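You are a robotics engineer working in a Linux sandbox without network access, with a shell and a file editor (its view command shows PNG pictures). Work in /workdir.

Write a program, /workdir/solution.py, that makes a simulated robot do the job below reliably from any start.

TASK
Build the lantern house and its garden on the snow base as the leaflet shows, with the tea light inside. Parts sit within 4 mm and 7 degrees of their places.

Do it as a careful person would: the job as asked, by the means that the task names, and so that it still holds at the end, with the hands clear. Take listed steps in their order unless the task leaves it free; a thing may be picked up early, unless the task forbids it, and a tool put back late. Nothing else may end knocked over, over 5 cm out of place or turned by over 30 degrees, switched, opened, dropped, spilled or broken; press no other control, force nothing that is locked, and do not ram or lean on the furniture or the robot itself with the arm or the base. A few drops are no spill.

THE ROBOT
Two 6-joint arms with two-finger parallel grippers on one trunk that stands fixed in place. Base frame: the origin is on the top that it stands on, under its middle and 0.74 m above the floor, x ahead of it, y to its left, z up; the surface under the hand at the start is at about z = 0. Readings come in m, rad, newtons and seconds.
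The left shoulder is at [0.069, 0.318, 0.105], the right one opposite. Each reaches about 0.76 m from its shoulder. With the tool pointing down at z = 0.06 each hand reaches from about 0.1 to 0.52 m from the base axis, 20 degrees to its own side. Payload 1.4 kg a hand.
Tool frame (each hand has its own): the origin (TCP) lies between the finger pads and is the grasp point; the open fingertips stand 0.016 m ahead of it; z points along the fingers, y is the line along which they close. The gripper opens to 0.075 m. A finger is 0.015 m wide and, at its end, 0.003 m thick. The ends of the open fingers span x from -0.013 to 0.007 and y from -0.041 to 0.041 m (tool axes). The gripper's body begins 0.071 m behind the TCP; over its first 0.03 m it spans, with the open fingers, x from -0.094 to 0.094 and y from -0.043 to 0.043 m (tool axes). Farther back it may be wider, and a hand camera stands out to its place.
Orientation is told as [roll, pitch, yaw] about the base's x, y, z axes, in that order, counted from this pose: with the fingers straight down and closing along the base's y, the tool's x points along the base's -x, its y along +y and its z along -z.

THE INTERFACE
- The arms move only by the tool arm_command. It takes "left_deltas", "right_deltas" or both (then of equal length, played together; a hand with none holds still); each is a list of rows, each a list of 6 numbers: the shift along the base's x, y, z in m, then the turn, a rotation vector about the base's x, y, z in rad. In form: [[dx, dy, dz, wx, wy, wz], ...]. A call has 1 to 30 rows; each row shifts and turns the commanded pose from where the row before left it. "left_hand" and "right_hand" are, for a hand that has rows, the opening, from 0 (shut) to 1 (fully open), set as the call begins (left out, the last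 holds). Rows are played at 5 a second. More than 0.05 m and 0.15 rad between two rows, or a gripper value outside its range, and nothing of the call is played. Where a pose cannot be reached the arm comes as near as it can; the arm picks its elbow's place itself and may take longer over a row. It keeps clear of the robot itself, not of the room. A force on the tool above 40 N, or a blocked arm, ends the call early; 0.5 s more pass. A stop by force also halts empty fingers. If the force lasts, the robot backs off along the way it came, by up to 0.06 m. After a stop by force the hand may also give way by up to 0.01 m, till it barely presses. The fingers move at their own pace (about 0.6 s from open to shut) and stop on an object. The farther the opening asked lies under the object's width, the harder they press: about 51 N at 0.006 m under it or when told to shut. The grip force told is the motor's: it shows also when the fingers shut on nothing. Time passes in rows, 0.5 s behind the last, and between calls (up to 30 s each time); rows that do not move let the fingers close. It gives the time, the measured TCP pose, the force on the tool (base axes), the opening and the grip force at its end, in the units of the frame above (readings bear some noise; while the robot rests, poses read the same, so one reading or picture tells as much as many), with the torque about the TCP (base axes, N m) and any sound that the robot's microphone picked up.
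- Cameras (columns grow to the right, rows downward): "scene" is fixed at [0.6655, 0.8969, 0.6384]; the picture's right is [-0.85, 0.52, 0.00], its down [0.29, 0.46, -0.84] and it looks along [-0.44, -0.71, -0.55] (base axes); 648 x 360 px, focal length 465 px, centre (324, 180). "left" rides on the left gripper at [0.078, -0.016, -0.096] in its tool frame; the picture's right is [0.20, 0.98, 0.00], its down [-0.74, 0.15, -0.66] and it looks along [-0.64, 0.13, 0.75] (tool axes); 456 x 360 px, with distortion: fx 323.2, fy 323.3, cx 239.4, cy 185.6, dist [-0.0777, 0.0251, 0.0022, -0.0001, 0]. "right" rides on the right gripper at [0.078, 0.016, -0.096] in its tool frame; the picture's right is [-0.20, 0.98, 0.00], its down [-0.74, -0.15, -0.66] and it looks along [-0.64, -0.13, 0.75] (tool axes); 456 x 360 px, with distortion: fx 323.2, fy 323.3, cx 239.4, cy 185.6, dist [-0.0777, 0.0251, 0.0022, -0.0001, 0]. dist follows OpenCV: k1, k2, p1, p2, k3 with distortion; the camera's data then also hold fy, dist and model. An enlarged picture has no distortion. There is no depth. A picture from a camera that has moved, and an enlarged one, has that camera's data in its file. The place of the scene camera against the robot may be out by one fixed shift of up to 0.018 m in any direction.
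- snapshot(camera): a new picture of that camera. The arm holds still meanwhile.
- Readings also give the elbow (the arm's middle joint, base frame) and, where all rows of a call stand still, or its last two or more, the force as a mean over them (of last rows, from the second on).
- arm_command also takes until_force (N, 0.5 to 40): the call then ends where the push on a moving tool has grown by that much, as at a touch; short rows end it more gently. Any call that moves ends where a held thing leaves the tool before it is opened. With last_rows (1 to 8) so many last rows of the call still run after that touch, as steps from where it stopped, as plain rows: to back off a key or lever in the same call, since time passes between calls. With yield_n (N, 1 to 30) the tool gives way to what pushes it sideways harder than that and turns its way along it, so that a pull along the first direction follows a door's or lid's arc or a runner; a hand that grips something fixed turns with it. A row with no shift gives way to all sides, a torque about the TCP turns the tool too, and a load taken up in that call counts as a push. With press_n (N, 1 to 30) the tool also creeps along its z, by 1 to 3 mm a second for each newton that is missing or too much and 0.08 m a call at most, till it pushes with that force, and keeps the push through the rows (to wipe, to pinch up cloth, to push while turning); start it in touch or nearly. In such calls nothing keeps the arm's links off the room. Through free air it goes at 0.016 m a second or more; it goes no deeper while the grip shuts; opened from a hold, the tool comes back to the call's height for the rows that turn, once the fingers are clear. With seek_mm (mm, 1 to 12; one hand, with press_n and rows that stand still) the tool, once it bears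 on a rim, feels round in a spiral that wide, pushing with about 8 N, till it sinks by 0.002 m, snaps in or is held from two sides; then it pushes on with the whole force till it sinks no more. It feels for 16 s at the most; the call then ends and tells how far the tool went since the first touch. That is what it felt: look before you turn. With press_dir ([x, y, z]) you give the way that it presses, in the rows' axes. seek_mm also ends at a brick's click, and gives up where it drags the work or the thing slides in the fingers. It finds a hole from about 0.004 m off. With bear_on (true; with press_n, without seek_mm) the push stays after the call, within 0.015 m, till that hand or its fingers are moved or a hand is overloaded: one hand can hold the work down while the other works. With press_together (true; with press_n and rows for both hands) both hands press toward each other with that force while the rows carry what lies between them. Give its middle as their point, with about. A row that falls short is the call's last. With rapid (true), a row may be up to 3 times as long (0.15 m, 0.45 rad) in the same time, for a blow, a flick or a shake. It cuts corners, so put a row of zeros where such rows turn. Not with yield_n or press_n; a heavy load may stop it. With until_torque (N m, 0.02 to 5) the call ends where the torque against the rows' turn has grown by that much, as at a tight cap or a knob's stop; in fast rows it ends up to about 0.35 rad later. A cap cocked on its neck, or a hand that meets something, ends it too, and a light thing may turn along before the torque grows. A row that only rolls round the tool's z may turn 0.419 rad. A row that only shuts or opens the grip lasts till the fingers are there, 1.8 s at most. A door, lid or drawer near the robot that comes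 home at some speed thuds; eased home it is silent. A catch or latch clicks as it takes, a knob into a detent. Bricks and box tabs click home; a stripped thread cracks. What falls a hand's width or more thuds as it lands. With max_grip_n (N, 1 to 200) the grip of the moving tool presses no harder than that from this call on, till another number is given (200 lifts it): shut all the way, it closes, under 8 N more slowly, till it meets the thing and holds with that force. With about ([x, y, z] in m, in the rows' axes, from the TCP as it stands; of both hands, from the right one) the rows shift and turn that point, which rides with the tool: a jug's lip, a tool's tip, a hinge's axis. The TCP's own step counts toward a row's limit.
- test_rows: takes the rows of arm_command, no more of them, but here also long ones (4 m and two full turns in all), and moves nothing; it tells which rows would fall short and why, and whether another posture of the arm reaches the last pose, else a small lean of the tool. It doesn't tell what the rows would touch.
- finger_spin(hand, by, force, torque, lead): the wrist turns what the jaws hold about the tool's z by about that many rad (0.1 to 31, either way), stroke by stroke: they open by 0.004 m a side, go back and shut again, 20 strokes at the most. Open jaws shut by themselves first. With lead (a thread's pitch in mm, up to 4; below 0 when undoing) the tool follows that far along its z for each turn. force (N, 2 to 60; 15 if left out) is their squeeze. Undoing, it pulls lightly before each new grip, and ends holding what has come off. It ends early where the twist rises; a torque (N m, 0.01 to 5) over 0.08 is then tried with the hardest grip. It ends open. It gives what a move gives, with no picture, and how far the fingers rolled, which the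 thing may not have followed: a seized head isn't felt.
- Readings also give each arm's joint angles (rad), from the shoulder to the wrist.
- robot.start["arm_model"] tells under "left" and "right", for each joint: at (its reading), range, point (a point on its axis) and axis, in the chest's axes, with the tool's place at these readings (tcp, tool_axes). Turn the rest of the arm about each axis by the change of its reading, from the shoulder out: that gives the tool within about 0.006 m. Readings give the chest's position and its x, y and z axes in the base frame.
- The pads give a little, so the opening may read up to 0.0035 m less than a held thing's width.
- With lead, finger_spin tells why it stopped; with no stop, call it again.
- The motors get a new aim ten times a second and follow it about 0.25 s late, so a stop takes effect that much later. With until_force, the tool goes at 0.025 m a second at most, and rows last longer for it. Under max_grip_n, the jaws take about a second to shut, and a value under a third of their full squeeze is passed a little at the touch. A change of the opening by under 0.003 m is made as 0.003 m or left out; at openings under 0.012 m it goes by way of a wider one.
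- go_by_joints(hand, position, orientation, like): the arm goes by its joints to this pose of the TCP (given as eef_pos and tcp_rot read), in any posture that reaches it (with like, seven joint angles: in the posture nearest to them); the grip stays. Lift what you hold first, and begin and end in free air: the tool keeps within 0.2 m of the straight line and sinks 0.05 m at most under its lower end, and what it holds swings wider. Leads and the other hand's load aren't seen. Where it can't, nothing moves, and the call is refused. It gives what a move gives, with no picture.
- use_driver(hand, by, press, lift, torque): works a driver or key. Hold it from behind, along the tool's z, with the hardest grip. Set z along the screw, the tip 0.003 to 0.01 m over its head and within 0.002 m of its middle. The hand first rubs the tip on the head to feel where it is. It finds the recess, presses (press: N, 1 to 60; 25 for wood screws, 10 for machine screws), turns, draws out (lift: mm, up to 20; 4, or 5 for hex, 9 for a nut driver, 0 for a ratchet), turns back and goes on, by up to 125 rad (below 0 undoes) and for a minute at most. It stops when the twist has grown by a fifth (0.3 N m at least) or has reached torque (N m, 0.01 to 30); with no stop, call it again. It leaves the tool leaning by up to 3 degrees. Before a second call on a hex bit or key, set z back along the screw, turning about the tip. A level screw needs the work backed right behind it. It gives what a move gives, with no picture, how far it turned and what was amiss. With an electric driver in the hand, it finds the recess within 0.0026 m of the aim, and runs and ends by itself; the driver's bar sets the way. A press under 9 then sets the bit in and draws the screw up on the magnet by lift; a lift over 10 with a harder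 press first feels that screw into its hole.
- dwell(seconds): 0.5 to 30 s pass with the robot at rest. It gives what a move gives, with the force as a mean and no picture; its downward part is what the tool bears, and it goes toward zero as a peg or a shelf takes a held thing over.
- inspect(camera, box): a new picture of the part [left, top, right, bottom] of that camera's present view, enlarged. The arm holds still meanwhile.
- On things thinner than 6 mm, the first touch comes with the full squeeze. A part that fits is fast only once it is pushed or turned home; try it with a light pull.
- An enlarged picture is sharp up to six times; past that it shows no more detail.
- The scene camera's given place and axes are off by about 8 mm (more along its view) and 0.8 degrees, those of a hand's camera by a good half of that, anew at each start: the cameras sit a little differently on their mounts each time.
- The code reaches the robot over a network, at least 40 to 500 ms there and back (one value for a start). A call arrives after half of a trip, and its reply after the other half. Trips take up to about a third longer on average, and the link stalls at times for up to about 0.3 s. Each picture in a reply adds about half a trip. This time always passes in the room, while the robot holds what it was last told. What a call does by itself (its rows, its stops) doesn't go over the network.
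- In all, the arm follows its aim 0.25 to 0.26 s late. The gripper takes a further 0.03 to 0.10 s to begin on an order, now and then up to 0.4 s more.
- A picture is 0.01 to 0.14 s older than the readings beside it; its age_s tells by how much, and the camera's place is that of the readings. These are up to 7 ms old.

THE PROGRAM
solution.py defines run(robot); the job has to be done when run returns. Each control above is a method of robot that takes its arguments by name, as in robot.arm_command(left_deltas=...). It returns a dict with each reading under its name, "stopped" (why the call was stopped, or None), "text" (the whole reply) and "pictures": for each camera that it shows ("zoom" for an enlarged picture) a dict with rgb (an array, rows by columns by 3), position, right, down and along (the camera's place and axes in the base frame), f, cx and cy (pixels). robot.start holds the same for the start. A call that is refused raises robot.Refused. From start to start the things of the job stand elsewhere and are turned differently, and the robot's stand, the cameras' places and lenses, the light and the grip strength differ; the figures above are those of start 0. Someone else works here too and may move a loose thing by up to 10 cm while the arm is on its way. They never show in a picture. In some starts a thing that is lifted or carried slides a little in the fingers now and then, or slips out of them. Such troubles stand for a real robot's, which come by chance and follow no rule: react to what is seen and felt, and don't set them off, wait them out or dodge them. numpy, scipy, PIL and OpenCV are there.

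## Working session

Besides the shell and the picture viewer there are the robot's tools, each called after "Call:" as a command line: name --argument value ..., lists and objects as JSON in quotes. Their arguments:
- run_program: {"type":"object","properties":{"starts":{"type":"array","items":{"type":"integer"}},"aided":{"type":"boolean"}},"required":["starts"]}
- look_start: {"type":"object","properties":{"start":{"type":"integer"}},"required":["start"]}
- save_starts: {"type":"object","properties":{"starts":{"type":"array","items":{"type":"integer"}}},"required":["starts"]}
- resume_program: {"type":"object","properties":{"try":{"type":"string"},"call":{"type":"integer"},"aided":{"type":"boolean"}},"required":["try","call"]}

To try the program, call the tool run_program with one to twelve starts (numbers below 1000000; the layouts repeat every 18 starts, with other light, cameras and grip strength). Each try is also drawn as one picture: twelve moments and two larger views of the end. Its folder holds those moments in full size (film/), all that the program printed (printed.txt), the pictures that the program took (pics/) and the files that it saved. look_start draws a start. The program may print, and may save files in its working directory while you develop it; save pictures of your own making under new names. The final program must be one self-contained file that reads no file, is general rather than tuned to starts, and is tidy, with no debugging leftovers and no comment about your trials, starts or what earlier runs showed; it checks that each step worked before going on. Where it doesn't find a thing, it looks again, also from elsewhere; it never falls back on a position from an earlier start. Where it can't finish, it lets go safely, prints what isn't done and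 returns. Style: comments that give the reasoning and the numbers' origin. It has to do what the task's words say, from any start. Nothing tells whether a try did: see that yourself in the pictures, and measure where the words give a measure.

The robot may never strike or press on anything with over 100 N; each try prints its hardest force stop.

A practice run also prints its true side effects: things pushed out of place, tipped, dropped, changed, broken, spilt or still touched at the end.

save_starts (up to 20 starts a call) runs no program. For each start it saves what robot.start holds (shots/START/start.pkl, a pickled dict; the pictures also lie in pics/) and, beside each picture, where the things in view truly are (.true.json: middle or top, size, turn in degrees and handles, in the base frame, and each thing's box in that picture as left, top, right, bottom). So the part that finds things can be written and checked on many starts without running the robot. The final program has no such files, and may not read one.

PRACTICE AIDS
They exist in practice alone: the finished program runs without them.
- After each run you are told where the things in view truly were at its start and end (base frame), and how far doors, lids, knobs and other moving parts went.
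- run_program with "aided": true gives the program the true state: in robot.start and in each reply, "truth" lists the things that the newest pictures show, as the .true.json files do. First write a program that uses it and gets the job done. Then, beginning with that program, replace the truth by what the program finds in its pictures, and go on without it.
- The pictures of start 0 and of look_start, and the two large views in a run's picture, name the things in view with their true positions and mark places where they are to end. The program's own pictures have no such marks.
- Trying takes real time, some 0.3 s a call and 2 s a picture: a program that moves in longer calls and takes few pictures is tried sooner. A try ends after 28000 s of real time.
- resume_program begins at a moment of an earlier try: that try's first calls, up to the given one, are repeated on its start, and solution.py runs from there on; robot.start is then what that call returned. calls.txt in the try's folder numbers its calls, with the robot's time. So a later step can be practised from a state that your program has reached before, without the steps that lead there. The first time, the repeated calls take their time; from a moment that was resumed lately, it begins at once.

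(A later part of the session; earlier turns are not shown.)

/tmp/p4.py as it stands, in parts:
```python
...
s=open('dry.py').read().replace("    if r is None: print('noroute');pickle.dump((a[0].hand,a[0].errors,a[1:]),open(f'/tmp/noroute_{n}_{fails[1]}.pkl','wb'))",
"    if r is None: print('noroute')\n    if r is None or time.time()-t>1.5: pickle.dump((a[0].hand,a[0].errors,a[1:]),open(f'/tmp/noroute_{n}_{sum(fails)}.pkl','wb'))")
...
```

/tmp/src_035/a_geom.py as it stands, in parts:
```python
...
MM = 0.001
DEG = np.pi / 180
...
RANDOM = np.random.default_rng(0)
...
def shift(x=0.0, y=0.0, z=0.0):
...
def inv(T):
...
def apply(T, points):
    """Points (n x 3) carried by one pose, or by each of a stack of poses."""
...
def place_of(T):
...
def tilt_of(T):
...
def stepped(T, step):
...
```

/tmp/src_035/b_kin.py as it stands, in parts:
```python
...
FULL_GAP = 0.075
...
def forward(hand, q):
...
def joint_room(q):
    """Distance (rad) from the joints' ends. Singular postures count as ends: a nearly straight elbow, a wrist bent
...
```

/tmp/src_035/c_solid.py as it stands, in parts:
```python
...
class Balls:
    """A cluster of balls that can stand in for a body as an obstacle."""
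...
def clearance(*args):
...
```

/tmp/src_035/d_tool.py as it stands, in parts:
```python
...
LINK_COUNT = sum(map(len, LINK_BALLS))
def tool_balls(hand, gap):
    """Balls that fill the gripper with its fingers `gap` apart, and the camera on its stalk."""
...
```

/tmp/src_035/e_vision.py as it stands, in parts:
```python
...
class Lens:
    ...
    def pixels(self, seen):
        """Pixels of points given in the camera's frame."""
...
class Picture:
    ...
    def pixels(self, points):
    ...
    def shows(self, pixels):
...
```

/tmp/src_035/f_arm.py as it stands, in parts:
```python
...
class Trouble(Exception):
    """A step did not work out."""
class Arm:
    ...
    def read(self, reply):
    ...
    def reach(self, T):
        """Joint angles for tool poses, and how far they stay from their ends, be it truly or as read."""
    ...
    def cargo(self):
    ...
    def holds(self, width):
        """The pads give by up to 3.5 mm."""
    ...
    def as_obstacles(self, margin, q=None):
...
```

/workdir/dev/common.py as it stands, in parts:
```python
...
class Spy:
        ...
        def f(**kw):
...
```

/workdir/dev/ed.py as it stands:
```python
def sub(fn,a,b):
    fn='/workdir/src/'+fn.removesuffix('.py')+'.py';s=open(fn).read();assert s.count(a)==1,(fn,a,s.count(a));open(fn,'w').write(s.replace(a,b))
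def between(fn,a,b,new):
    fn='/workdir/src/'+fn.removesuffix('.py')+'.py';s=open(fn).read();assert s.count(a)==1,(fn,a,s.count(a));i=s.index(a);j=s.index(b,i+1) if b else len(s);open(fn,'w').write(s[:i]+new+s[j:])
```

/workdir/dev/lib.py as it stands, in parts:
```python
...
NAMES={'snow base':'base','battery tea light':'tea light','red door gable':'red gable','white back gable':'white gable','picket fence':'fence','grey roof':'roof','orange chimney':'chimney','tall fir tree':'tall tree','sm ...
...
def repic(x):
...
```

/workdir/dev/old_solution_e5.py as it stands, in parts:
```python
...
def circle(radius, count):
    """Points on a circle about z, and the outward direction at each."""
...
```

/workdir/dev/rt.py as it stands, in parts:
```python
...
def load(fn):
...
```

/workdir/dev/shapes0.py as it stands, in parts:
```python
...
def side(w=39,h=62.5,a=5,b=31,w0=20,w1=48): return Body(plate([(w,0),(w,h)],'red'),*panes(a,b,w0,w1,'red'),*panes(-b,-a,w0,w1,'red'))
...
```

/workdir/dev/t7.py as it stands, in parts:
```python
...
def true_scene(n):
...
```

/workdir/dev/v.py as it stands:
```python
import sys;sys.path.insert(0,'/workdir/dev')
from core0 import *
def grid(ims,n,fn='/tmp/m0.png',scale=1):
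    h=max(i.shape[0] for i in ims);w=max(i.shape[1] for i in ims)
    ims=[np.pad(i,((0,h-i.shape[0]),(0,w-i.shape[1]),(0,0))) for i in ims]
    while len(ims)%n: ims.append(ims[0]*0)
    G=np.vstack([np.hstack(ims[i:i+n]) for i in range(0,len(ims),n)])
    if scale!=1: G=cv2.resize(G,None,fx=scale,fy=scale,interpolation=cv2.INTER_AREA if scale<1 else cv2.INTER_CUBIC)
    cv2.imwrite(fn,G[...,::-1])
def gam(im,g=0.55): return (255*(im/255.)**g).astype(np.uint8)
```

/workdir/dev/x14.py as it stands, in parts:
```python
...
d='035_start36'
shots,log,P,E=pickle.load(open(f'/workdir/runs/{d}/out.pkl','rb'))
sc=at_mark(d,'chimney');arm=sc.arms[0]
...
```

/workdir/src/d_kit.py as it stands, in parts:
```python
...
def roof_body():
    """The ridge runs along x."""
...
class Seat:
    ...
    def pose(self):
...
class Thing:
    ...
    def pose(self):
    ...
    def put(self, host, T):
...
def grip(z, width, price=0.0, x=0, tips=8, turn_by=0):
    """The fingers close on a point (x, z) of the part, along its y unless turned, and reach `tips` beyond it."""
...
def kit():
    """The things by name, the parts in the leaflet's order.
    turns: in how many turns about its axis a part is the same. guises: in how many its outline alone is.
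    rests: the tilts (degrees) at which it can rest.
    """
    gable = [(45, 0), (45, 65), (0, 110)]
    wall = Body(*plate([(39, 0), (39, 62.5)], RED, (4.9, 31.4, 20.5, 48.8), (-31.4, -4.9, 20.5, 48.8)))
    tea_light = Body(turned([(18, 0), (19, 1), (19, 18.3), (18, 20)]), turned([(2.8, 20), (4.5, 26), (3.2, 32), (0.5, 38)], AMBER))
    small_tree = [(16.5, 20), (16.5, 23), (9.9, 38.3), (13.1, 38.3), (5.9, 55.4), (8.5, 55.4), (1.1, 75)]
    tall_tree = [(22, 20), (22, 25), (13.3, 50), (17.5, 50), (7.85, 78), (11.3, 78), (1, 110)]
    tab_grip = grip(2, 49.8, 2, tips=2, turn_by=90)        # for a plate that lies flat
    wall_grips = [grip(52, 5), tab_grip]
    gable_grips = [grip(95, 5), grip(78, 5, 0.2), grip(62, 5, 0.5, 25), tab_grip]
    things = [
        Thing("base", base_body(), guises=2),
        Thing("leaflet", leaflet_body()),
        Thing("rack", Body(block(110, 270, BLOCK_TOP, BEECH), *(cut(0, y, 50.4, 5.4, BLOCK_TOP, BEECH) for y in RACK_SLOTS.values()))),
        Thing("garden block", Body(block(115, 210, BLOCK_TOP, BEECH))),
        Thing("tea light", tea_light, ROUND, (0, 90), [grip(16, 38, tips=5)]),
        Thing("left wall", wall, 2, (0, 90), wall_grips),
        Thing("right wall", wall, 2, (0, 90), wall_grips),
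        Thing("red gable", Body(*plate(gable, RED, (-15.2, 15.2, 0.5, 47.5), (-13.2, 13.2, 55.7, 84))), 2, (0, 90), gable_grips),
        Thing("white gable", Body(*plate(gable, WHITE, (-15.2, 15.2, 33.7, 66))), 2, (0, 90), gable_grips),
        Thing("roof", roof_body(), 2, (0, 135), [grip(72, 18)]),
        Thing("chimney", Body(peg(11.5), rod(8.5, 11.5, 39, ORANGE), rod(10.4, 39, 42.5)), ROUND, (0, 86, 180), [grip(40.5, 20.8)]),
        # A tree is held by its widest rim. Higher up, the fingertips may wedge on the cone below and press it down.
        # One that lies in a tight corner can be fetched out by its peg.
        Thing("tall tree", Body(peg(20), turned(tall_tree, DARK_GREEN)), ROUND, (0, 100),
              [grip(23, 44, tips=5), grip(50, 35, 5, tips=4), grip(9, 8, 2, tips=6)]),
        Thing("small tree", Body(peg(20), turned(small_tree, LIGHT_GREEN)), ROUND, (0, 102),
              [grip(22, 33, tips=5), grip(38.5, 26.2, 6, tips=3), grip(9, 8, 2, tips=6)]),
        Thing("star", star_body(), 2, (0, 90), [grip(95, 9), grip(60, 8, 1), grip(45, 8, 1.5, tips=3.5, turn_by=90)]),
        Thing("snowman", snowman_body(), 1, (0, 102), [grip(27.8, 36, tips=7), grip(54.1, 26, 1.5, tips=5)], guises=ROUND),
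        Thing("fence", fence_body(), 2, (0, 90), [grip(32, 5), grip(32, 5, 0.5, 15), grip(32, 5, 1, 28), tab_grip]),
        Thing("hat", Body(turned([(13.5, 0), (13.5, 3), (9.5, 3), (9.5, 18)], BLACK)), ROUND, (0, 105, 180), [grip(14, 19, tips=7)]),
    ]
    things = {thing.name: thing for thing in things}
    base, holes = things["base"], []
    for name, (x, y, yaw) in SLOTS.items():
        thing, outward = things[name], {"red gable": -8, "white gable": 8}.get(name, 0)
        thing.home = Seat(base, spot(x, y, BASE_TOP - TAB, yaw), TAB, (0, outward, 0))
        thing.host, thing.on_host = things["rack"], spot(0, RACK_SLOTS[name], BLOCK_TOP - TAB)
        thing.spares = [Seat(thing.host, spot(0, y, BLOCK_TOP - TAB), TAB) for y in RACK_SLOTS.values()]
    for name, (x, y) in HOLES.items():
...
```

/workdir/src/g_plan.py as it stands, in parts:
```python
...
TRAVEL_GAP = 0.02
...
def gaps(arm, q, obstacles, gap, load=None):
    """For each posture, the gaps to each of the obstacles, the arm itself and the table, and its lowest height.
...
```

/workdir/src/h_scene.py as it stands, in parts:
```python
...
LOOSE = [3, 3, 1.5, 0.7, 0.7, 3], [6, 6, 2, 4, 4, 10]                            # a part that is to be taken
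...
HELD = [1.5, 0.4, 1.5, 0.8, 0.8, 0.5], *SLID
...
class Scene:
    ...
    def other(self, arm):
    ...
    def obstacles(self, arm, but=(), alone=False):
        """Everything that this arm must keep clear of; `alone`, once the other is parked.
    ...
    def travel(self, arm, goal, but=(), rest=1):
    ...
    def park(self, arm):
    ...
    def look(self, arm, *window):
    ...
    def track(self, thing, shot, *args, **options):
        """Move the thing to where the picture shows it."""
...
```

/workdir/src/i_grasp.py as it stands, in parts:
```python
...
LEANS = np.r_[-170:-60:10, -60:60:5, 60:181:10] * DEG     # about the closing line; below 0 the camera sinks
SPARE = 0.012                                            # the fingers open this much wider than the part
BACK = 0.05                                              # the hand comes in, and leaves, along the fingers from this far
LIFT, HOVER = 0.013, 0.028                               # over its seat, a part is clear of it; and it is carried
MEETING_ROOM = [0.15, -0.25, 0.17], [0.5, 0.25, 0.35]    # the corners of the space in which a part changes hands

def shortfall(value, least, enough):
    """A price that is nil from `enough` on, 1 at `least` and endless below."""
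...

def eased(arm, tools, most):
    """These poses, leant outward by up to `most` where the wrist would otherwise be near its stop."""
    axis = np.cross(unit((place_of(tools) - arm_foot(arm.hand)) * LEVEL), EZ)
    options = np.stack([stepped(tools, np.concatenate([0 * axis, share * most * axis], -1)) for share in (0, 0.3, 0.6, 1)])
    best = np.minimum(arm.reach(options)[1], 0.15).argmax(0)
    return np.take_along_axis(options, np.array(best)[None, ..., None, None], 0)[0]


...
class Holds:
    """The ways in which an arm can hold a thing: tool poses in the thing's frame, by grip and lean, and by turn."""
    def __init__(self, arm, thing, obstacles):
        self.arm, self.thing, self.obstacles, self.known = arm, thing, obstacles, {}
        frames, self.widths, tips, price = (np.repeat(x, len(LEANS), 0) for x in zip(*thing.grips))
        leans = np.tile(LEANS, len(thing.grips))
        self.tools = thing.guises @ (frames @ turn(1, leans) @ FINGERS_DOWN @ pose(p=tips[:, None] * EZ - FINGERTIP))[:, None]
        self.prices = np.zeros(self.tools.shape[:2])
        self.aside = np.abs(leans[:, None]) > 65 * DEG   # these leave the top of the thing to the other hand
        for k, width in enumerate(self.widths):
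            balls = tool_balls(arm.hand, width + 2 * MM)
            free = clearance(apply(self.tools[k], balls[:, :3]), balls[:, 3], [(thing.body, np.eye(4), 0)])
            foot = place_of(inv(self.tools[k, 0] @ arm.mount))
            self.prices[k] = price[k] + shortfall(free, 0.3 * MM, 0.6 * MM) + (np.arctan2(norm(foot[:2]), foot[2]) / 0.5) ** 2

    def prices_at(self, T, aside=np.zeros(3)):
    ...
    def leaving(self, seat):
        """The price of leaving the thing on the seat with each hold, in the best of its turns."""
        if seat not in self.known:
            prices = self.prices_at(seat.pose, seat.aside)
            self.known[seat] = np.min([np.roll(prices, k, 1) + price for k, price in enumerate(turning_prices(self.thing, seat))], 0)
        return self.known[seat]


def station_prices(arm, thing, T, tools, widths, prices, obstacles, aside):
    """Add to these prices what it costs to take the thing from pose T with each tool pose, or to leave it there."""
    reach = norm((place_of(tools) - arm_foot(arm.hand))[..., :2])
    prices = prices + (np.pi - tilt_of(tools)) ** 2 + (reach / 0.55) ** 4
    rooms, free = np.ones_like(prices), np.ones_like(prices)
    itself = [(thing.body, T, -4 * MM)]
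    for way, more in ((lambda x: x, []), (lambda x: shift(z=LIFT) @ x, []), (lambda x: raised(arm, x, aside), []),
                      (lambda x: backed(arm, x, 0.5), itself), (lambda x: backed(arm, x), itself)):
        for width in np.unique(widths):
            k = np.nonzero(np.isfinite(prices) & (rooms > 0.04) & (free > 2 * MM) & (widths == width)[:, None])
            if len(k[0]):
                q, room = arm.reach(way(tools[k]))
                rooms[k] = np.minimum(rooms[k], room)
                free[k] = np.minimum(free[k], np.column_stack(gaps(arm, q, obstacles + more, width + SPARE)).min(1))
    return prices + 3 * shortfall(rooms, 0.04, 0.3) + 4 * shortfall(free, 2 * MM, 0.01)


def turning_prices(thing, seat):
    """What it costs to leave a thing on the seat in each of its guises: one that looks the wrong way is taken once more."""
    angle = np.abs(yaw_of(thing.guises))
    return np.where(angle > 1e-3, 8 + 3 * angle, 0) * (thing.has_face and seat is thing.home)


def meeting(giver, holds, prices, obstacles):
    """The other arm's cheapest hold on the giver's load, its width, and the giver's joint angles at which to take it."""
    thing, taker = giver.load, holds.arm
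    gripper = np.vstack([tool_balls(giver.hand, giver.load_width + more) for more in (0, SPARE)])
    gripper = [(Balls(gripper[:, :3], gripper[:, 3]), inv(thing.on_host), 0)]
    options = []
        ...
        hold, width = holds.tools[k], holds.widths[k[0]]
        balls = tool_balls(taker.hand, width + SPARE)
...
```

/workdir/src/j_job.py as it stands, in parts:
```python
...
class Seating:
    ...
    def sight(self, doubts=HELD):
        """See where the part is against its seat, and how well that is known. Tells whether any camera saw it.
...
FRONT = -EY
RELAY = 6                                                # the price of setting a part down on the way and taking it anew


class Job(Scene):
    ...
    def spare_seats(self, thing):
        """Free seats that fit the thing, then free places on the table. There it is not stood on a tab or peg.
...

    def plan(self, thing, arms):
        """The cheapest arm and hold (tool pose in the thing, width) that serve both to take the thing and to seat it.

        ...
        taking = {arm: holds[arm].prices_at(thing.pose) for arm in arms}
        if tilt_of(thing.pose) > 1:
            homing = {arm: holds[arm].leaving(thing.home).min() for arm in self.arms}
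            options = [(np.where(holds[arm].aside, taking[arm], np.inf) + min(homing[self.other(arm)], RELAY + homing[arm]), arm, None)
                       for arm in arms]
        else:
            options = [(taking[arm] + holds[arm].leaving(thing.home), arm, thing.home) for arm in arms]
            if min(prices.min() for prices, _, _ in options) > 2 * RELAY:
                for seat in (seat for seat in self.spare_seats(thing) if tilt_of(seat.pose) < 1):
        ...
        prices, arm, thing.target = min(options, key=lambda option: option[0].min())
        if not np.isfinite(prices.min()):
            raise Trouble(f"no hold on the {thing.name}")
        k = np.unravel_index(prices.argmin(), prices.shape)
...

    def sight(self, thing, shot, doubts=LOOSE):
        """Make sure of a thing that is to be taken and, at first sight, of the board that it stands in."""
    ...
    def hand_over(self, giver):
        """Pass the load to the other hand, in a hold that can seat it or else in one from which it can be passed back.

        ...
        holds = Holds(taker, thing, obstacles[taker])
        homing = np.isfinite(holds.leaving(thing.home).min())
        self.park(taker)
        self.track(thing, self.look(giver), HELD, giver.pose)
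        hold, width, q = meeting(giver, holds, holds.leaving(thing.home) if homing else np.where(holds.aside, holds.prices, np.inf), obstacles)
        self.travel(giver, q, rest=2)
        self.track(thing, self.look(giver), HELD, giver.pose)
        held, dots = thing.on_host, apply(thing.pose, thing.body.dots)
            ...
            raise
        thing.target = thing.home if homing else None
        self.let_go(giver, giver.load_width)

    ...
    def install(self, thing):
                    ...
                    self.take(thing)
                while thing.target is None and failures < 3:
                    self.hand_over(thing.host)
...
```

```bash
cd /workdir/dev; export OMP_NUM_THREADS=1; python - <<'E'
from ed import *
sub('i_grasp','''        self.aside = np.abs(leans[:, None]) > 65 * DEG   # these leave the top of the thing to the other hand
''','')
between('i_grasp','''def meeting(''',None,'''def meeting(giver, hold, obstacles):
    """Joint angles at which the giver can hold out its load, and the other arm take it with this hold."""
    (taker,) = set(obstacles) - {giver}
    T = pose(Rotation.random(30000, RANDOM).as_matrix(), RANDOM.uniform(*MEETING_ROOM, (30000, 3)))
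    tools = {giver: T @ inv(giver.load.on_host), taker: T @ hold}
    rooms = [arm.reach(tools[arm] @ shift(z=-back))[1] for arm in tools for back in (0, BACK)]
    prices = 3 * shortfall(np.min(rooms, 0), 0.1, 0.4) + (np.pi - tilt_of(tools[taker])) ** 2 + 5 * T[:, 2, 3]
    for (k,) in cheapest(prices, 100):
        q = {arm: arm.reach(tools[arm][k])[0] for arm in tools}
        links = {giver: taker.as_obstacles(0.01, q[taker])[0], taker: giver.as_obstacles(0.01, q[giver])[0]}
        if all(gaps(arm, q[arm][None], [links[arm], *obstacles[arm]], FULL_GAP, arm.cargo())[0].min() > TRAVEL_GAP for arm in q):
            print("  meet", place_of(T[k]).round(2), round(prices[k], 1))
            return q[giver]
    raise Trouble(f"the hands find no place to pass the {giver.load.name}")
''')
sub('i_grasp','''        return self.known[seat]
''','''        return self.known[seat]

    def onward(self):
        """The price of getting the thing home with each hold. If this arm cannot, it is to hand the thing back, and the
        farther from its top the hand then holds it, the better."""
        prices = self.leaving(self.thing.home)
        return prices if np.isfinite(prices.min()) else self.prices + RELAY + 3 * (1 - self.tools[..., 2, 2])

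    def beside(self, giver, hold, width):
        """The same, with what it costs to come in beside the giver's gripper, shut or open, when that has this hold."""
        gripper = np.vstack([tool_balls(giver.hand, width + more) for more in (0, SPARE)])
        gripper = [(Balls(gripper[:, :3], gripper[:, 3]), hold, 0)]
        onward, prices = self.onward(), np.full_like(self.prices, np.inf)
        for k in cheapest(onward, 1000):
            if onward[k] < prices.min():
                balls = tool_balls(self.arm.hand, self.widths[k[0]] + SPARE)
                free = clearance(apply(self.tools[k] @ shift(z=np.linspace(0, -BACK, 3)), balls[:, :3]), balls[:, 3], gripper)
                prices[k] = onward[k] + 8 * shortfall(free.min(), 3 * MM, 0.02)
        return prices

    def best(self, prices):
        """The tool's pose in the thing, and the thing's width there, of the cheapest hold."""
        for k in cheapest(prices, 1):
            print("  plan", self.arm.hand, round(prices[k], 1), k[0] // len(LEANS), round(LEANS[k[0] % len(LEANS)] / DEG), "RELAY" * (self.thing.target is not self.thing.home))
            return self.tools[k], self.widths[k[0]]
        raise Trouble(f"there is no hold on the {self.thing.name}")
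''')
sub('i_grasp','''def eased(''','''def cheapest(prices, count):
    """The indices of so many of the lowest prices that are not endless."""
    return zip(*np.unravel_index(np.argsort(prices, None)[:min(count, np.isfinite(prices).sum())], prices.shape))


def eased(''')
sub('i_grasp','''MEETING_ROOM =''','''RELAY = 6                                                # the price of taking a part anew on its way
MEETING_ROOM =''')
sub('j_job','''RELAY = 6                                                # the price of setting a part down on the way and taking it anew
''','')
sub('i_grasp','''                free[k] = np.minimum(free[k], np.column_stack(gaps(arm, q, obstacles + more, width + SPARE)).min(1))
''','''                have, low = gaps(arm, q, obstacles + more, width + SPARE)
                upright = tilt_of(tools[k]) > 174 * DEG      # such fingers may touch the table
                free[k] = np.min([free[k], have.min(1), low + 4 * MM * upright], 0)
''')
between('j_job','''        if tilt_of(thing.pose) > 1:
            homing''','''        else:
            options = [(taking''','''        if tilt_of(thing.pose) > 1:
            options = [(np.full_like(taking[arm], np.inf), arm, None) for arm in arms]
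            for prices, arm, _ in options:
                kinds = np.arange(len(prices))[:, None] // (len(LEANS) // 2)     # each grip, with the camera on either side
                for k in [k for kind in np.unique(kinds) for k in cheapest(np.where(kinds == kind, taking[arm], np.inf), 1)]:
                    prices[k] = taking[arm][k] + holds[self.other(arm)].beside(arm, holds[arm].tools[k], holds[arm].widths[k[0]]).min()
''')
between('j_job','''        if not np.isfinite(prices.min()):
            raise Trouble(f"no hold''','''    def sight(self, thing, shot, doubts=LOOSE)''','''        return arm, *holds[arm].best(prices)

''')
between('j_job','''        homing = np.isfinite(holds.leaving''','''        self.track(thing, self.look(giver), HELD, giver.pose)
        held,''','''        self.park(taker)
        self.track(thing, self.look(giver), HELD, giver.pose)
        hold, width = holds.best(holds.beside(giver, inv(thing.on_host), giver.load_width))
        self.travel(giver, meeting(giver, hold, obstacles), rest=2)
''')
sub('j_job','''        thing.target = thing.home if homing else None
''','''        thing.target = thing.home if np.isfinite(holds.leaving(thing.home).min()) else None
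''')
sub('d_kit','''roof_body(), 2, (0, 135), [grip(72, 18)]''','''roof_body(), 2, (0,), [grip(72, 18)]''')
sub('d_kit','''ROUND, (0, 86, 180), [grip(40.5, 20.8)]),''','''ROUND, (0, 86, 180),
              [grip(40.5, 20.8), grip(17, 17, 3, tips=5)]),''')
sub('d_kit','''ROUND, (0, 105, 180), [grip(14, 19, tips=7)]),''','''ROUND, (0, 105, 180),
              [grip(14, 19, tips=7), grip(1.5, 27, 5, tips=4)]),''')
sub('d_kit','''tab_grip = grip(2, 49.8, 2, tips=2, turn_by=90) ''','''tab_grip = grip(1.5, 49.8, 2, tips=2.5, turn_by=90) ''')
sub('d_kit','''grip(45, 8, 1.5, tips=3.5, turn_by=90)''','''grip(45, 8, 1.5, tips=4, turn_by=90)''')
E
cat > x17.py <<'E'
# lying things: plan + meeting offline
from t7 import *
import io,contextlib
n=int(sys.argv[1]);names=sys.argv[2:]
for name in names:
  for r in range(1,3):
    for trial in range(3):
        sc=true_scene(n);sc.__class__=Job;t=sc.things[name]
        if r>=len(t.rests): continue
        for u in sc.things.values():
            if u is t: break
            if u.grips: u.put(u.home.host,u.home.pose)
        seats=[s for s in sc.spare_seats(t) if s.host is None and abs(tilt_of(s.pose)-tilt_of(t.rests[r]))<0.01]
        if not seats: print('no seats');continue
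        t.put(None,seats[3*trial%len(seats)].pose);t0=time.time();f=io.StringIO()
        with contextlib.redirect_stdout(f):
          print(name,r,len(seats),place_of(t.pose).round(2)[:2],end='')
          try:
            arm,hold,width=sc.plan(t,sc.arms)
            for hop in range(3):
                t.host,t.on_host=arm,inv(hold);arm.load,arm.load_width=t,width
                taker=sc.other(arm);obstacles={a:sc.obstacles(a,[t],alone=True) for a in sc.arms};H=Holds(taker,t,obstacles[taker])
                if trial==2 and hop==0: H.known[t.home]=H.prices+np.inf
                homing=np.isfinite(H.leaving(t.home).min())
                hold,width=H.best(H.beside(arm,hold,width));meeting(arm,hold,obstacles)
                arm.load=None;arm=taker
                if homing: break
          except Trouble as e: print('  ',e)
        print(' '.join(f.getvalue().replace('RELAY','').replace('plan','|').split()),' s',round(time.time()-t0),flush=True)
E
(python x17.py 5 'small tree' snowman 'tall tree' chimney hat star > /tmp/a.txt 2>&1 &  python x17.py 1 'tea light' 'left wall' 'red gable' fence > /tmp/b.txt 2>&1; wait); cut -c1-170 /tmp/a.txt /tmp/b.txt
```

```text
small tree 1 24 [0.22 0.44] | left 6.0 0 100 | right 5.9 0 -20 meet [ 0.26 -0.06 0.22] 3.5  s 6
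small tree 1 24 [0.3 0.39] | left 6.0 0 100 | right 5.9 0 -20 meet [0.22 0.04 0.18] 2.9  s 5
small tree 1 24 [0.42 0.08] | left 5.6 0 110 | right 16.5 0 -60 meet [ 0.16 -0.09 0.17] 3.9 there is no hold on the small tree  s 8
snowman 1 14 [0.2 0.43] | left 3.3 0 100 | right 3.2 1 -20 the hands find no place to pass the snowman  s 3
snowman 1 24 [0.44 0.09] | left 3.7 0 90 | right 3.2 1 -20 meet [0.26 0.04 0.18] 2.8  s 5
snowman 1 24 [0.45 0.09] | left 3.9 0 100 | right 13.8 1 -90 meet [ 0.23 -0.07 0.17] 2.6 | left 7.7 0 40 meet [ 0.4 -0.04 0.23] 2.2  s 6
tall tree 1 24 [0.26 0.38] | left 9.3 0 -110 | right 9.2 2 160 the hands find no place to pass the tall tree  s 5
tall tree 1 24 [0.19 0.39] | left 8.9 0 -100 | right 8.7 2 160 meet [ 0.29 -0.01 0.2 ] 2.2 | left 0.9 0 15 the hands find no place to pass the tall tree  s 5
tall tree 1 21 [0.31 0.02] | right 4.2 2 -130 | left 7.8 0 -130 meet [0.41 0.12 0.28] 3.5 | right 12.0 2 -140 meet [ 0.45 -0.02 0.26] 3.5 | left 1.4 0 15 meet [ 0.18 -0.0
chimney 1 24 [0.24 0.34] | left 9.7 1 110 | right 3.0 0 -45 meet [0.25 0.02 0.23] 3.8  s 2
chimney 1 24 [0.26 0.34] | left 7.9 1 90 | right 4.5 0 -45 meet [ 0.17 -0.04 0.2 ] 1.8  s 3
chimney 1 24 [0.32 0. ] there is no hold on the chimney  s 2
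chimney 2 24 [0.27 0.44] | left 5.6 1 -170 | right 2.5 0 -45 the hands find no place to pass the chimney  s 2
chimney 2 24 [0.25 0.36] | left 5.6 1 -170 | right 2.5 0 -45 meet [0.29 0.01 0.21] 3.1  s 2
chimney 2 24 [0.42 0.07] | right 5.2 1 160 | left 10.0 0 -90 meet [0.45 0.06 0.17] 1.4 there is no hold on the chimney  s 3
hat 1 24 [0.44 0.08] | left 12.4 1 100 | right 4.2 0 -40 meet [ 0.16 -0.01 0.21] 2.0  s 4
hat 1 24 [0.4 0.06] | left 9.7 1 100 | right 4.2 0 -40 meet [0.21 0.01 0.22] 3.3  s 5
hat 1 24 [0.23 0.01] | right 9.1 1 120 | left 12.8 0 -50 meet [ 0.44 -0.08 0.25] 4.4 there is no hold on the hat  s 7
hat 2 24 [0.43 0.08] | right 7.7 1 150 | left 1.5 0 -20 meet [ 0.33 -0.1 0.31] 7.2  s 4
hat 2 24 [0.38 0.04] | right 7.2 1 160 | left 1.6 0 -15 the hands find no place to pass the hat  s 4
hat 2 24 [0.25 0.01] | right 6.9 1 180 | left 12.0 0 -70 meet [ 0.2 -0.04 0.31] 4.7 there is no hold on the hat  s 5
star 1 21 [0.27 0.46] | left 13.0 2 90 | right 9.6 0 -130 meet [ 0.28 -0.02 0.17] 1.7 there is no hold on the star  s 1
star 1 16 [0.2 0.05] | right 4.9 2 90 | left 1.3 0 0 meet [ 0.23 -0.04 0.18] 2.9  s 1
star 1 15 [ 0.29 -0.04] | right 4.9 2 90 | left 8.7 0 -130 meet [0.21 0.09 0.17] 1.2 | right 7.9 2 -160 meet [0.23 0.02 0.23] 2.8 | left 1.3 0 0 the hands find no place t
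tea light 1 24 [ 0.44 -0.07] | left 9.0 0 90 | right 7.7 0 -15 meet [0.24 0.07 0.17] 2.8  s 2
tea light 1 24 [0.22 0.22] | left 7.7 0 90 | right 7.7 0 -15 meet [0.27 0.02 0.26] 2.9  s 2
tea light 1 24 [0.07 0.11] | left 9.1 0 80 | right 16.4 0 -20 meet [0.43 0.15 0.18] 2.9 there is no hold on the tea light  s 2
left wall 1 7 [ 0.4 -0.08] there is no hold on the left wall  s 0
left wall 1 7 [ 0.22 -0.47] | right 7.1 1 90 | left 0.9 0 30 meet [ 0.25 -0.05 0.19] 4.7  s 0
left wall 1 12 [ 0.18 -0.46] | right 6.3 1 90 | left 8.5 0 -110 meet [0.23 0.05 0.21] 1.8 there is no hold on the left wall  s 0
red gable 1 3 [ 0.32 -0.53] there is no hold on the red gable  s 0
red gable 1 7 [ 0.49 -0.06] there is no hold on the red gable  s 0
no seats
fence 1 24 [ 0.19 -0.41] | right 6.6 3 90 | left 1.8 0 -50 meet [ 0.45 -0.1 0.26] 4.6  s 1
fence 1 24 [ 0.21 -0.35] there is no hold on the fence  s 0
fence 1 24 [ 0.46 -0.16] | right 6.6 3 90 | left 9.8 0 -90 meet [0.17 0.01 0.22] 2.5 | right 3.3 2 5 meet [ 0.46 -0.24 0.19] 1.6  s 1
```

```bash
cd /workdir/dev; export OMP_NUM_THREADS=1; python - <<'E'
from ed import *
sub('i_grasp','''        return prices if np.isfinite(prices.min()) else self.prices + RELAY + 3 * (1 - self.tools[..., 2, 2])
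''','''        if np.isfinite(prices.min()):
            return prices
        return np.where(np.isfinite(self.prices), RELAY + 100 * self.tools[..., 2, 3] + 6 * (1 - self.tools[..., 2, 2]), np.inf)
''')
between('i_grasp','''    for (k,) in cheapest(prices, 100):''','''    raise Trouble(f"the hands find''','''    order = [k for (k,) in cheapest(prices, 1000)]
    postures = [arm.reach(tools[arm][order])[0] for arm in tools]
    free = np.min([gaps(arm, q, obstacles[arm], FULL_GAP, arm.cargo())[0].min(1) for arm, q in zip(tools, postures)], 0) > TRAVEL_GAP
    for giving, taking in zip(*(q[free] for q in postures)):
        (a, a_radii), (b, b_radii) = giver.balls(giving, FULL_GAP), taker.balls(taking, FULL_GAP)
        apart = cdist(a, b) - a_radii[:, None] - b_radii
        if min(apart[:LINK_COUNT].min(), apart[:, :LINK_COUNT].min()) > 0.03:
            print("  meet", len(order), free.sum(), place_of(forward(giver.hand, giving)).round(2))
            return giving
    print("  meet", len(order), free.sum())
''')
sub('d_kit','''[grip(40.5, 20.8), grip(17, 17, 3, tips=5)]),''','''[grip(40.5, 20.8), grip(17, 17, 3, tips=5), grip(5, 8, 3, tips=4)]),''')
E
(python x17.py 5 'small tree' snowman 'tall tree' chimney  > /tmp/a.txt 2>&1 &  python x17.py 5 hat star 'tea light' > /tmp/b.txt 2>&1; wait); cut -c1-190 /tmp/a.txt /tmp/b.txt
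```

```text
small tree 1 24 [0.22 0.44] | left 6.0 0 100 | right 5.9 0 -20 meet 6 3 [ 0.24 -0.06 0.24]  s 6
small tree 1 24 [0.3 0.39] | left 6.0 0 100 | right 5.9 0 -20 meet 4 4 [0.21 0.04 0.19]  s 5
small tree 1 24 [0.42 0.08] | left 5.6 0 110 | right 17.5 2 120 meet 143 45 [ 0.33 -0.02 0.18] | left 2.8 0 0 meet 88 43 [ 0.32 -0.08 0.29]  s 8
snowman 1 24 [0.21 0.35] | left 9.7 0 -100 | right 9.5 1 -25 meet 9 3 [ 0.14 -0.05 0.19]  s 2
snowman 1 24 [0.55 0.19] | left 3.5 0 90 | right 2.8 1 -20 meet 0 0 the hands find no place to pass the snowman  s 4
snowman 1 24 [0.18 0.42] | left 3.3 0 100 | right 18.7 1 -120 meet 34 14 [ 0.28 -0.12 0.27] | left 20.1 0 45 meet 6 2 [0.26 0.01 0.35]  s 5
tall tree 1 24 [0.36 0.04] | right 4.3 2 -130 | left 1.5 0 15 meet 18 9 [0.32 0.03 0.3 ]  s 6
tall tree 1 20 [0.08 0.1 ] | left 7.0 0 -90 | right 6.6 2 170 meet 5 3 [ 0.29 -0.02 0.27] | left 0.9 0 15 meet 0 0 the hands find no place to pass the tall tree  s 5
tall tree 1 18 [0.4 0.07] | right 5.0 2 90 | left 8.6 0 -160 meet 150 74 [0.4 0.01 0.18] | right 15.6 2 100 meet 202 99 [0.51 0.22 0.22] | left 1.6 0 15 meet 33 14 [0.3 0.05 0.29]  s 7
chimney 1 24 [0.21 0.36] | left 9.7 1 90 | right 4.5 0 -45 meet 7 6 [ 0.2 -0. 0.19]  s 3
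chimney 1 24 [0.44 0.11] | left 8.6 1 90 | right 4.5 0 -45 meet 16 13 [0.21 0.04 0.26]  s 3
chimney 1 24 [ 0.33 -0.01] | right 14.4 1 -100 | left 13.6 2 160 meet 14 10 [0.24 0.08 0.23] | right 2.2 0 -45 meet 11 7 [0.35 0. 0.28]  s 4
chimney 2 24 [0.24 0.35] | left 5.2 2 180 | right 2.2 0 -45 meet 31 17 [ 0.29 -0.06 0.29]  s 2
chimney 2 24 [0.29 0.39] | left 5.2 2 180 | right 2.2 0 -45 meet 12 5 [ 0.33 -0.02 0.31]  s 2
chimney 2 24 [ 0.35 -0.01] | right 4.1 2 170 | left 13.6 0 -120 meet 2 1 [ 0.18 -0.05 0.25] there is no hold on the chimney  s 4
hat 1 24 [0.38 0.03] | left 9.7 1 100 | right 4.2 0 -40 meet 6 4 [0.22 0.06 0.23]  s 6
hat 1 24 [0.45 0.11] there is no hold on the hat  s 1
hat 1 24 [0.24 0.02] | right 8.2 1 110 | left 19.2 0 -70 meet 7 4 [ 0.17 -0.02 0.18] there is no hold on the hat  s 7
hat 2 24 [0.24 0.35] | left 7.4 1 180 | right 2.3 0 -20 meet 0 0 the hands find no place to pass the hat  s 4
hat 2 24 [0.19 0.24] | left 7.3 1 180 | right 2.3 0 -20 meet 3 0 the hands find no place to pass the hat  s 4
hat 2 24 [0.24 0.03] | right 7.0 1 180 | left 16.7 0 -90 meet 7 6 [ 0.27 -0.06 0.19] there is no hold on the hat  s 5
star 1 16 [0.21 0.4 ] | left 21.0 2 90 | right 17.5 0 -130 meet 31 14 [ 0.23 -0.07 0.23] there is no hold on the star  s 1
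star 1 23 [0.54 0.2 ] | left 22.8 2 90 | right 17.5 0 -130 meet 41 21 [ 0.13 -0.09 0.17] there is no hold on the star  s 1
star 1 22 [0.11 0.13] | right 5.2 2 90 | left 17.5 0 -130 meet 127 89 [ 0.3 -0.01 0.17] | right 9.9 2 -160 meet 16 2 [ 0.28 -0.07 0.09] | left 1.3 0 0 meet 3 0 the hands find no place to pas
tea light 1 24 [0.24 0.37] there is no hold on the tea light  s 1
tea light 1 24 [0.25 0.34] | left 10.9 0 120 | right 10.1 0 20 meet 4 3 [0.31 0.11 0.18]  s 2
tea light 1 24 [0.25 0.33] there is no hold on the tea light  s 1
```

```bash
cd /workdir/dev; export OMP_NUM_THREADS=1; python - <<'E'
from ed import *
between('i_grasp','''    def onward(self):''','''def station_prices''','''    def beside(self, prices, giver, hold, width):
        """Add to the lowest of these prices what it costs to come in beside the giver's gripper, shut or open, in this hold."""
        gripper = np.vstack([tool_balls(giver.hand, width + more) for more in (0, SPARE)])
        gripper = [(Balls(gripper[:, :3], gripper[:, 3]), hold, 0)]
        totals = np.full_like(prices, np.inf)
        for k in cheapest(prices, 500):
            if prices[k] < totals.min() + 2:
                balls = tool_balls(self.arm.hand, self.widths[k[0]] + SPARE)
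                free = clearance(apply(self.tools[k] @ shift(z=np.linspace(0, -BACK, 3)), balls[:, :3]), balls[:, 3], gripper)
                totals[k] = prices[k] + 8 * shortfall(free.min(), 3 * MM, 0.02)
        return totals

    def passing(self, prices, other, onward):
        """Add what it costs to pass the thing to the other arm and go on from there. That takes long to work out, so it is
        done for the cheapest hold with each grip and with the camera on either side."""
        totals, kinds = np.full_like(prices, np.inf), np.arange(len(prices))[:, None] // (len(LEANS) // 2)
        for kind in np.unique(kinds):
            for k in cheapest(np.where(kinds == kind, prices, np.inf), 1):
                totals[k] = prices[k] + other.beside(onward, self.arm, self.tools[k], self.widths[k[0]]).min()
        return totals


''')
between('i_grasp','''def meeting(''',None,'''def meeting(giver, taker, hold):
    """Joint angles at which one arm can hold out its load and the other take it with this hold, or None.

    Few poses suit both wrists, so the best of many are shaken about and sifted again."""
    grips = {giver: inv(giver.arm.load.on_host), taker: hold}
    T = pose(Rotation.random(20000, RANDOM).as_matrix(), RANDOM.uniform(*MEETING_ROOM, (20000, 3)))
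    for size in (0.3, 0.2, 0.1, 0):
        room = np.min([each.arm.reach(T @ grip @ shift(z=-back))[1] for each, grip in grips.items() for back in (0, BACK)], 0)
        order = np.argsort((np.pi - tilt_of(T @ hold)) ** 2 + 5 * T[:, 2, 3] - 15 * np.minimum(room, 0.3))[:500]
        T = np.repeat(T[order], 10, 0) if size else T[order[room[order] > 0.1]]
        T = stepped(T, RANDOM.normal(size=(len(T), 6)) * size * np.repeat([0.2, 1], 3))
        T[:, :3, 3] = np.clip(place_of(T), *MEETING_ROOM)
    postures = [each.arm.reach(T @ grip)[0] for each, grip in grips.items()]
    free = np.min([gaps(each.arm, q, each.obstacles, FULL_GAP, each.arm.cargo())[0].min(1) for each, q in zip(grips, postures)], 0)
    for giving, taking in zip(*(q[free > TRAVEL_GAP] for q in postures)):
        (a, a_radii), (b, b_radii) = giver.arm.balls(giving, FULL_GAP), taker.arm.balls(taking, FULL_GAP)
        apart = cdist(a, b) - a_radii[:, None] - b_radii
        if min(apart[:LINK_COUNT].min(), apart[:, :LINK_COUNT].min()) > 0.03:
            print("  meet", len(T), (free > TRAVEL_GAP).sum(), place_of(forward(giver.arm.hand, giving)).round(2), joint_room(np.array([giving, taking])).round(2))
            return giving
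    print("  meet", len(T), (free > TRAVEL_GAP).sum())
''')
sub('i_grasp','''MEETING_ROOM = [0.15, -0.25, 0.17], [0.5, 0.25, 0.35]  ''','''MEETING_ROOM = [0.15, -0.25, 0.18], [0.55, 0.25, 0.4]  ''')
between('j_job','''    def plan(self, thing, arms):''','''    def sight(self, thing, shot, doubts=LOOSE)''','''    def holds_on(self, thing):
        return {arm: Holds(arm, thing, self.obstacles(arm, [thing], alone=True)) for arm in self.arms}

    def ways_home(self, thing, holds, taking):
        """Given what it costs the arms to take each hold: rows of the prices in all, the arm, and the seat that it goes to.

        Where it is dear to go straight home, the thing may be left on a spare seat, from which either arm can take it anew."""
        ways = [(prices + holds[arm].leaving(thing.home), arm, thing.home) for arm, prices in taking.items()]
        if min(prices.min() for prices, _, _ in ways) > 2 * RELAY:
            for seat in (seat for seat in self.spare_seats(thing) if tilt_of(seat.pose) < 1):
                onward = RELAY + min((each.leaving(seat) + each.leaving(thing.home)).min() for each in holds.values())
                ways += [(prices + holds[arm].leaving(seat) + onward, arm, seat) for arm, prices in taking.items()]
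        return ways

    def plan(self, thing, arms):
        """The cheapest arm and hold (tool pose in the thing, width) with which to take the thing. Sets its target.

        A hand that picks up a fallen thing would meet the table in standing it up, so the thing is to change hands."""
        holds = self.holds_on(thing)
        taking = {arm: holds[arm].prices_at(thing.pose) for arm in arms}
        ways = self.ways_home(thing, holds, taking) if tilt_of(thing.pose) < 1 else []
        for arm in [] if ways else arms:
            onward = np.min([way[0] for way in self.ways_home(thing, holds, {self.other(arm): 0})], 0)
            ways.append((holds[arm].passing(taking[arm], holds[self.other(arm)], onward), arm, None))
        prices, arm, thing.target = min(ways, key=lambda way: way[0].min())
        for k in cheapest(prices, 1):
            print("  plan", arm.hand, round(prices[k], 1), k[0] // len(LEANS), round(LEANS[k[0] % len(LEANS)] / DEG), "RELAY" * (thing.target is not thing.home))
            return arm, holds[arm].tools[k], holds[arm].widths[k[0]]
        raise Trouble(f"there is no hold on the {thing.name}")

    def plan_passing(self, giver):
        """The other arm's hold on the giver's load, its width, the seat that it goes to, and the giver's joint angles."""
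        thing, taker, holds = giver.load, self.other(giver), self.holds_on(giver.load)
        ways = self.ways_home(thing, holds, {taker: 0})
        prices = holds[taker].beside(np.min([way[0] for way in ways], 0), giver, inv(thing.on_host), giver.load_width)
        for k in cheapest(prices, 12):
            q = meeting(holds[giver], holds[taker], holds[taker].tools[k])
            if q is not None:
                print("  plan", taker.hand, round(prices[k], 1), k[0] // len(LEANS), round(LEANS[k[0] % len(LEANS)] / DEG), "PASS", min(ways, key=lambda way: way[0][k])[2] is thing.home)
                return holds[taker].tools[k], holds[taker].widths[k[0]], min(ways, key=lambda way: way[0][k])[2], q
        raise Trouble(f"the {thing.name} cannot be handed over as it is held")

''')
between('j_job','''        """Pass the load to the other hand''','''        self.track(thing, self.look(giver), HELD, giver.pose)
        held,''','''        """Pass the load to the other hand. The arms do not quite agree on places, so the taker looks from two sides first."""
        thing, taker = giver.load, self.other(giver)
        self.park(taker)
        self.track(thing, self.look(giver), HELD, giver.pose)
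        hold, width, target, q = self.plan_passing(giver)
        self.travel(giver, q, rest=2)
''')
sub('j_job','''        thing.target = thing.home if np.isfinite(holds.leaving(thing.home).min()) else None
''','''        thing.target = target
''')
sub('j_job','''                while thing.target is None and failures < 3:''','''                if thing.target is None and failures < 3:''')
E
python - <<'E'
s=open('x17.py').read()
a=s.index("            for hop");b=s.index("          except")
s=s[:a]+"            t.host,t.on_host=arm,inv(hold);arm.load,arm.load_width=t,width;sc.plan_passing(arm)\n"+s[b:]
open('x17.py','w').write(s)
E
(python x17.py 5 'small tree' snowman 'tall tree' chimney  > /tmp/a.txt 2>&1 &  (python x17.py 5 hat star;python x17.py 1 'tea light' fence 'left wall') > /tmp/b.txt 2>&1; wait); cut -c1-190 /tmp/a.txt /tmp/b.txt
```

```text
small tree 1 24 [0.22 0.44] | left 6.0 0 100 meet 500 323 [ 0.18 -0.03 0.2 ] [0.3 0.59] | right 5.9 0 -20 PASS True  s 6
small tree 1 24 [0.2 0.03] | right 5.8 0 100 meet 500 313 [ 0.16 -0.03 0.2 ] [0.4 0.5] | left 5.6 0 -20 PASS True  s 7
small tree 1 24 [0.2 0.02] | left 5.8 2 130 meet 273 100 [0.44 0.15 0.19] [0.3 0.25] | right 2.8 0 10 PASS True  s 7
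snowman 1 21 [0.19 0.37] | left 3.3 0 110 meet 491 95 [ 0.16 -0.03 0.21] [0.31 0.45] | right 3.1 1 -20 PASS True  s 3
snowman 1 24 [0.26 0.34] | left 3.3 0 100 meet 496 88 [0.16 0.01 0.22] [0.39 0.35] | right 3.2 1 -20 PASS True  s 4
snowman 1 24 [0.4 0.07] | left 3.7 0 110 meet 462 92 [0.42 0.02 0.37] [0.45 0.36] | right 3.1 1 -20 PASS True  s 4
tall tree 1 21 [0.21 0.29] | right 5.5 2 -140 meet 498 78 [ 0.15 -0.01 0.38] [0.56 0.49] | left 1.4 0 15 PASS True  s 8
tall tree 1 23 [0.45 0.11] | right 6.9 0 70 meet 495 427 [0.3 0. 0.21] [0.35 0.35] | left 5.7 1 5 PASS True  s 9
tall tree 1 24 [0.19 0.05] | right 3.8 2 100 meet 500 220 [ 0.34 -0.03 0.24] [0.35 0.45] | left 1.6 0 15 PASS True  s 8
chimney 1 24 [0.22 0.37] | left 7.9 1 90 meet 500 277 [ 0.16 -0.01 0.2 ] [0.48 0.6 ] | right 4.5 0 -45 PASS True  s 3
chimney 1 24 [0.28 0.4 ] | left 7.9 1 90 meet 500 316 [ 0.15 -0.01 0.2 ] [0.4 0.58] | right 4.5 0 -45 PASS True  s 3
chimney 1 24 [0.37 0. ] | right 8.0 1 90 meet 500 88 [ 0.34 -0.08 0.2 ] [0.36 0.55] | left 3.4 0 -40 PASS True  s 3
chimney 2 24 [0.22 0.4 ] | left 5.2 2 180 meet 500 163 [ 0.26 -0.06 0.22] [0.5 0.4] | right 2.2 0 -45 PASS True  s 3
chimney 2 24 [0.13 0.08] | right 4.0 2 170 meet 435 111 [0.22 0. 0.37] [0.42 0.6 ] | left 0.7 0 -30 PASS True  s 4
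chimney 2 24 [0.28 0.36] | left 5.2 2 180 meet 495 189 [0.3 0.05 0.38] [0.4 0.42] | right 2.2 0 -45 PASS True  s 3
hat 1 24 [0.38 0.03] | left 9.7 1 100 meet 500 339 [ 0.19 -0.06 0.19] [0.43 0.34] | right 4.2 0 -40 PASS True  s 5
hat 1 24 [0.41 0.04] | right 10.1 1 110 meet 493 300 [0.15 0.07 0.19] [0.39 0.44] | left 3.0 0 -45 PASS True  s 4
hat 1 24 [0.2 0.27] | left 11.5 1 -110 meet 485 245 [ 0.15 -0.06 0.19] [0.51 0.54] | right 6.5 0 -25 PASS True  s 4
hat 2 24 [0.21 0.28] | left 7.3 1 180 meet 457 34 [ 0.21 -0.05 0.39] [0.41 0.55] | right 2.3 0 -20 PASS True  s 4
hat 2 24 [0.25 0.01] | right 6.9 1 180 meet 433 27 [ 0.23 -0.01 0.33] [0.34 0.33] | left 1.7 0 -15 PASS True  s 5
hat 2 24 [0.3 0.37] | left 7.4 1 180 meet 6 1 [ 0.28 -0.01 0.29] [0.16 0.23] | right 2.3 0 -20 PASS True  s 3
star 1 18 [0.39 0.04] | right 5.7 2 90 meet 500 264 [0.34 0.07 0.22] [0.34 0.84] | left 1.3 0 0 PASS True  s 1
star 1 19 [0.24 0.34] | left 15.7 2 -90 meet 500 300 [0.2 0.01 0.22] [0.42 0.5 ] | right 11.7 0 -25 PASS False  s 1
star 1 18 [0.08 0.06] | right 6.6 2 -90 meet 496 306 [ 0.21 -0.02 0.22] [0.65 0.31] | left 2.3 0 0 PASS True  s 1
tea light 1 24 [ 0.44 -0.07] | left 9.0 0 90 meet 500 461 [0.54 0.08 0.21] [0.36 0.53] | right 7.7 0 -15 PASS True  s 2
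tea light 1 24 [ 0.15 -0.01] | right 8.8 0 90 meet 500 479 [ 0.27 -0.03 0.2 ] [0.38 0.77] | left 8.7 0 -15 PASS True  s 2
tea light 1 24 [ 0.46 -0.02] | right 9.8 0 90 meet 500 368 [0.22 0.03 0.2 ] [0.39 0.44] | left 8.7 0 -15 PASS True  s 2
fence 1 24 [ 0.24 -0.37] | right 6.0 3 90 meet 500 272 [0.15 0. 0.19] [0.39 0.54] | left 1.8 0 -50 PASS True  s 1
fence 1 24 [ 0.19 -0.43] | right 6.1 3 90 meet 500 302 [ 0.19 -0. 0.19] [0.43 0.48] | left 1.8 0 -50 PASS True  s 1
fence 1 24 [ 0.46 -0.23] | right 6.4 3 90 meet 500 245 [0.15 0.02 0.19] [0.43 0.54] | left 1.8 0 -50 PASS True  s 1
left wall 1 12 [ 0.42 -0.05] there is no hold on the left wall  s 0
left wall 1 16 [ 0.18 -0.4 ] there is no hold on the left wall  s 0
left wall 1 15 [ 0.4 -0.07] there is no hold on the left wall  s 0
```

```bash
cd /workdir/dev; export OMP_NUM_THREADS=1; grep find ../runs/035_start40/printed.txt | cut -c1-80 | tr '\n' ';'; cat > x18.py <<'E'
from lib import *
d,name=sys.argv[1:3];shots,log,P,E=pickle.load(open(f'/workdir/runs/{d}/out.pkl','rb'));K=kit()
c=[t['centre'] for k,kw,r in log for t in r.get('truth',[]) if NAMES.get(t['name'])==name][-1];print(c,{k:place_of(T).round(2)[:2] for k,T in P.items()})
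ims=[]
for i,x in enumerate(shots):
    p=repic(x);px=p.pixels(np.array([c]))
    if p.shows(px)[0] and apply(inv(p.pose),np.array([c]))[0,2]>0:
        im=gam(p.rgb,0.8).copy();cv2.circle(im,tuple(px[0].astype(int)),30,(255,0,255),1);cv2.putText(im,str(i),(4,16),0,0.5,(255,255,0),1);ims.append(im)
print(len(ims));grid(ims[:6],3)
E
python x18.py 035_start40 snowman
```

```text
find rack 0.18 0.2 [ 0.002 -0.002 -0.001];find garden block 0.3 0.19 [ 0.    -0.002 -0.002];find roof 0.22 0.37 [ 0.     0.001 -0.001];find tall tree 0.27 0.35 [-0.001 -0.007 -0.002];find small tree 0.28 0.29 [-0.001  0.    -0.002];find tea light 0.29 0.42 [-0.002 -0.005  0.001];find snowman 0.04 0.03 [0.046 0.023 0.002];find chimney 0.33 0.3 [-0.001 -0.     0.003];find hat 0.41 0.43 [-0.003 -0.01  -0.   ];find snowman 0.04 0.02 [ 0.005 -0.008  0.003];find snowman 0.05 0.03 [ 0.045 -0.046  0.005];find snowman 0.05 0.03 [ 0.054 -0.047  0.004];find snowman 0.04 0.03 [ 0.048 -0.036  0.003];find snowman 0.04 0.03 [ 0.048 -0.052  0.005];find snowman 0.04 0.04 [0.045 0.018 0.004];find snowman 0.04 0.04 [0.016 0.039 0.001];find snowman 0.04 0.04 [ 0.048 -0.028  0.005];find snowman 0.03 0.03 [ 0.016 -0.063  0.002];find snowman 0.04 0.04 [-0.051  0.04   0.001];find snowman 0.04 0.03 [ 0.043 -0.031  0.005];find snowman 0.03 0.03 [ 0.049 -0.004  0.005];find snowman 0.03 0.03 [ 0.045 -0.052  0.003];find snowman 0.04 0.02 [-0.002 -0.069  0.   ];find snowman 0.03 0.05 [ 0.023  0.056 -0.002];[0.563, -0.322, 0.038] {'base': array([ 0.3 , -0.07]), 'leaflet': array([ 0.64, -0.15]), 'rack': array([0.29, 0.19]), 'garden block': array([ 0.38, -0.29]), 'tea light': array([0.48, 0.  ]), 'left wall': array([0.24, 0.17]), 'right wall': array([0.29, 0.19]), 'red gable': array([0.34, 0.21]), 'white gable': array([0.39, 0.24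]), 'roof': array([ 0.47, -0.12]), 'chimney': array([ 0.36, -0.45]), 'tall tree': array([ 0.43, -0.46]), 'small tree': array([ 0.15, -0.07]), 'star': array([ 0.38, -0.32]), 'fence': array([0.19, 0.14]), 'hat': array([ 0.14, -0.41])}
9
```

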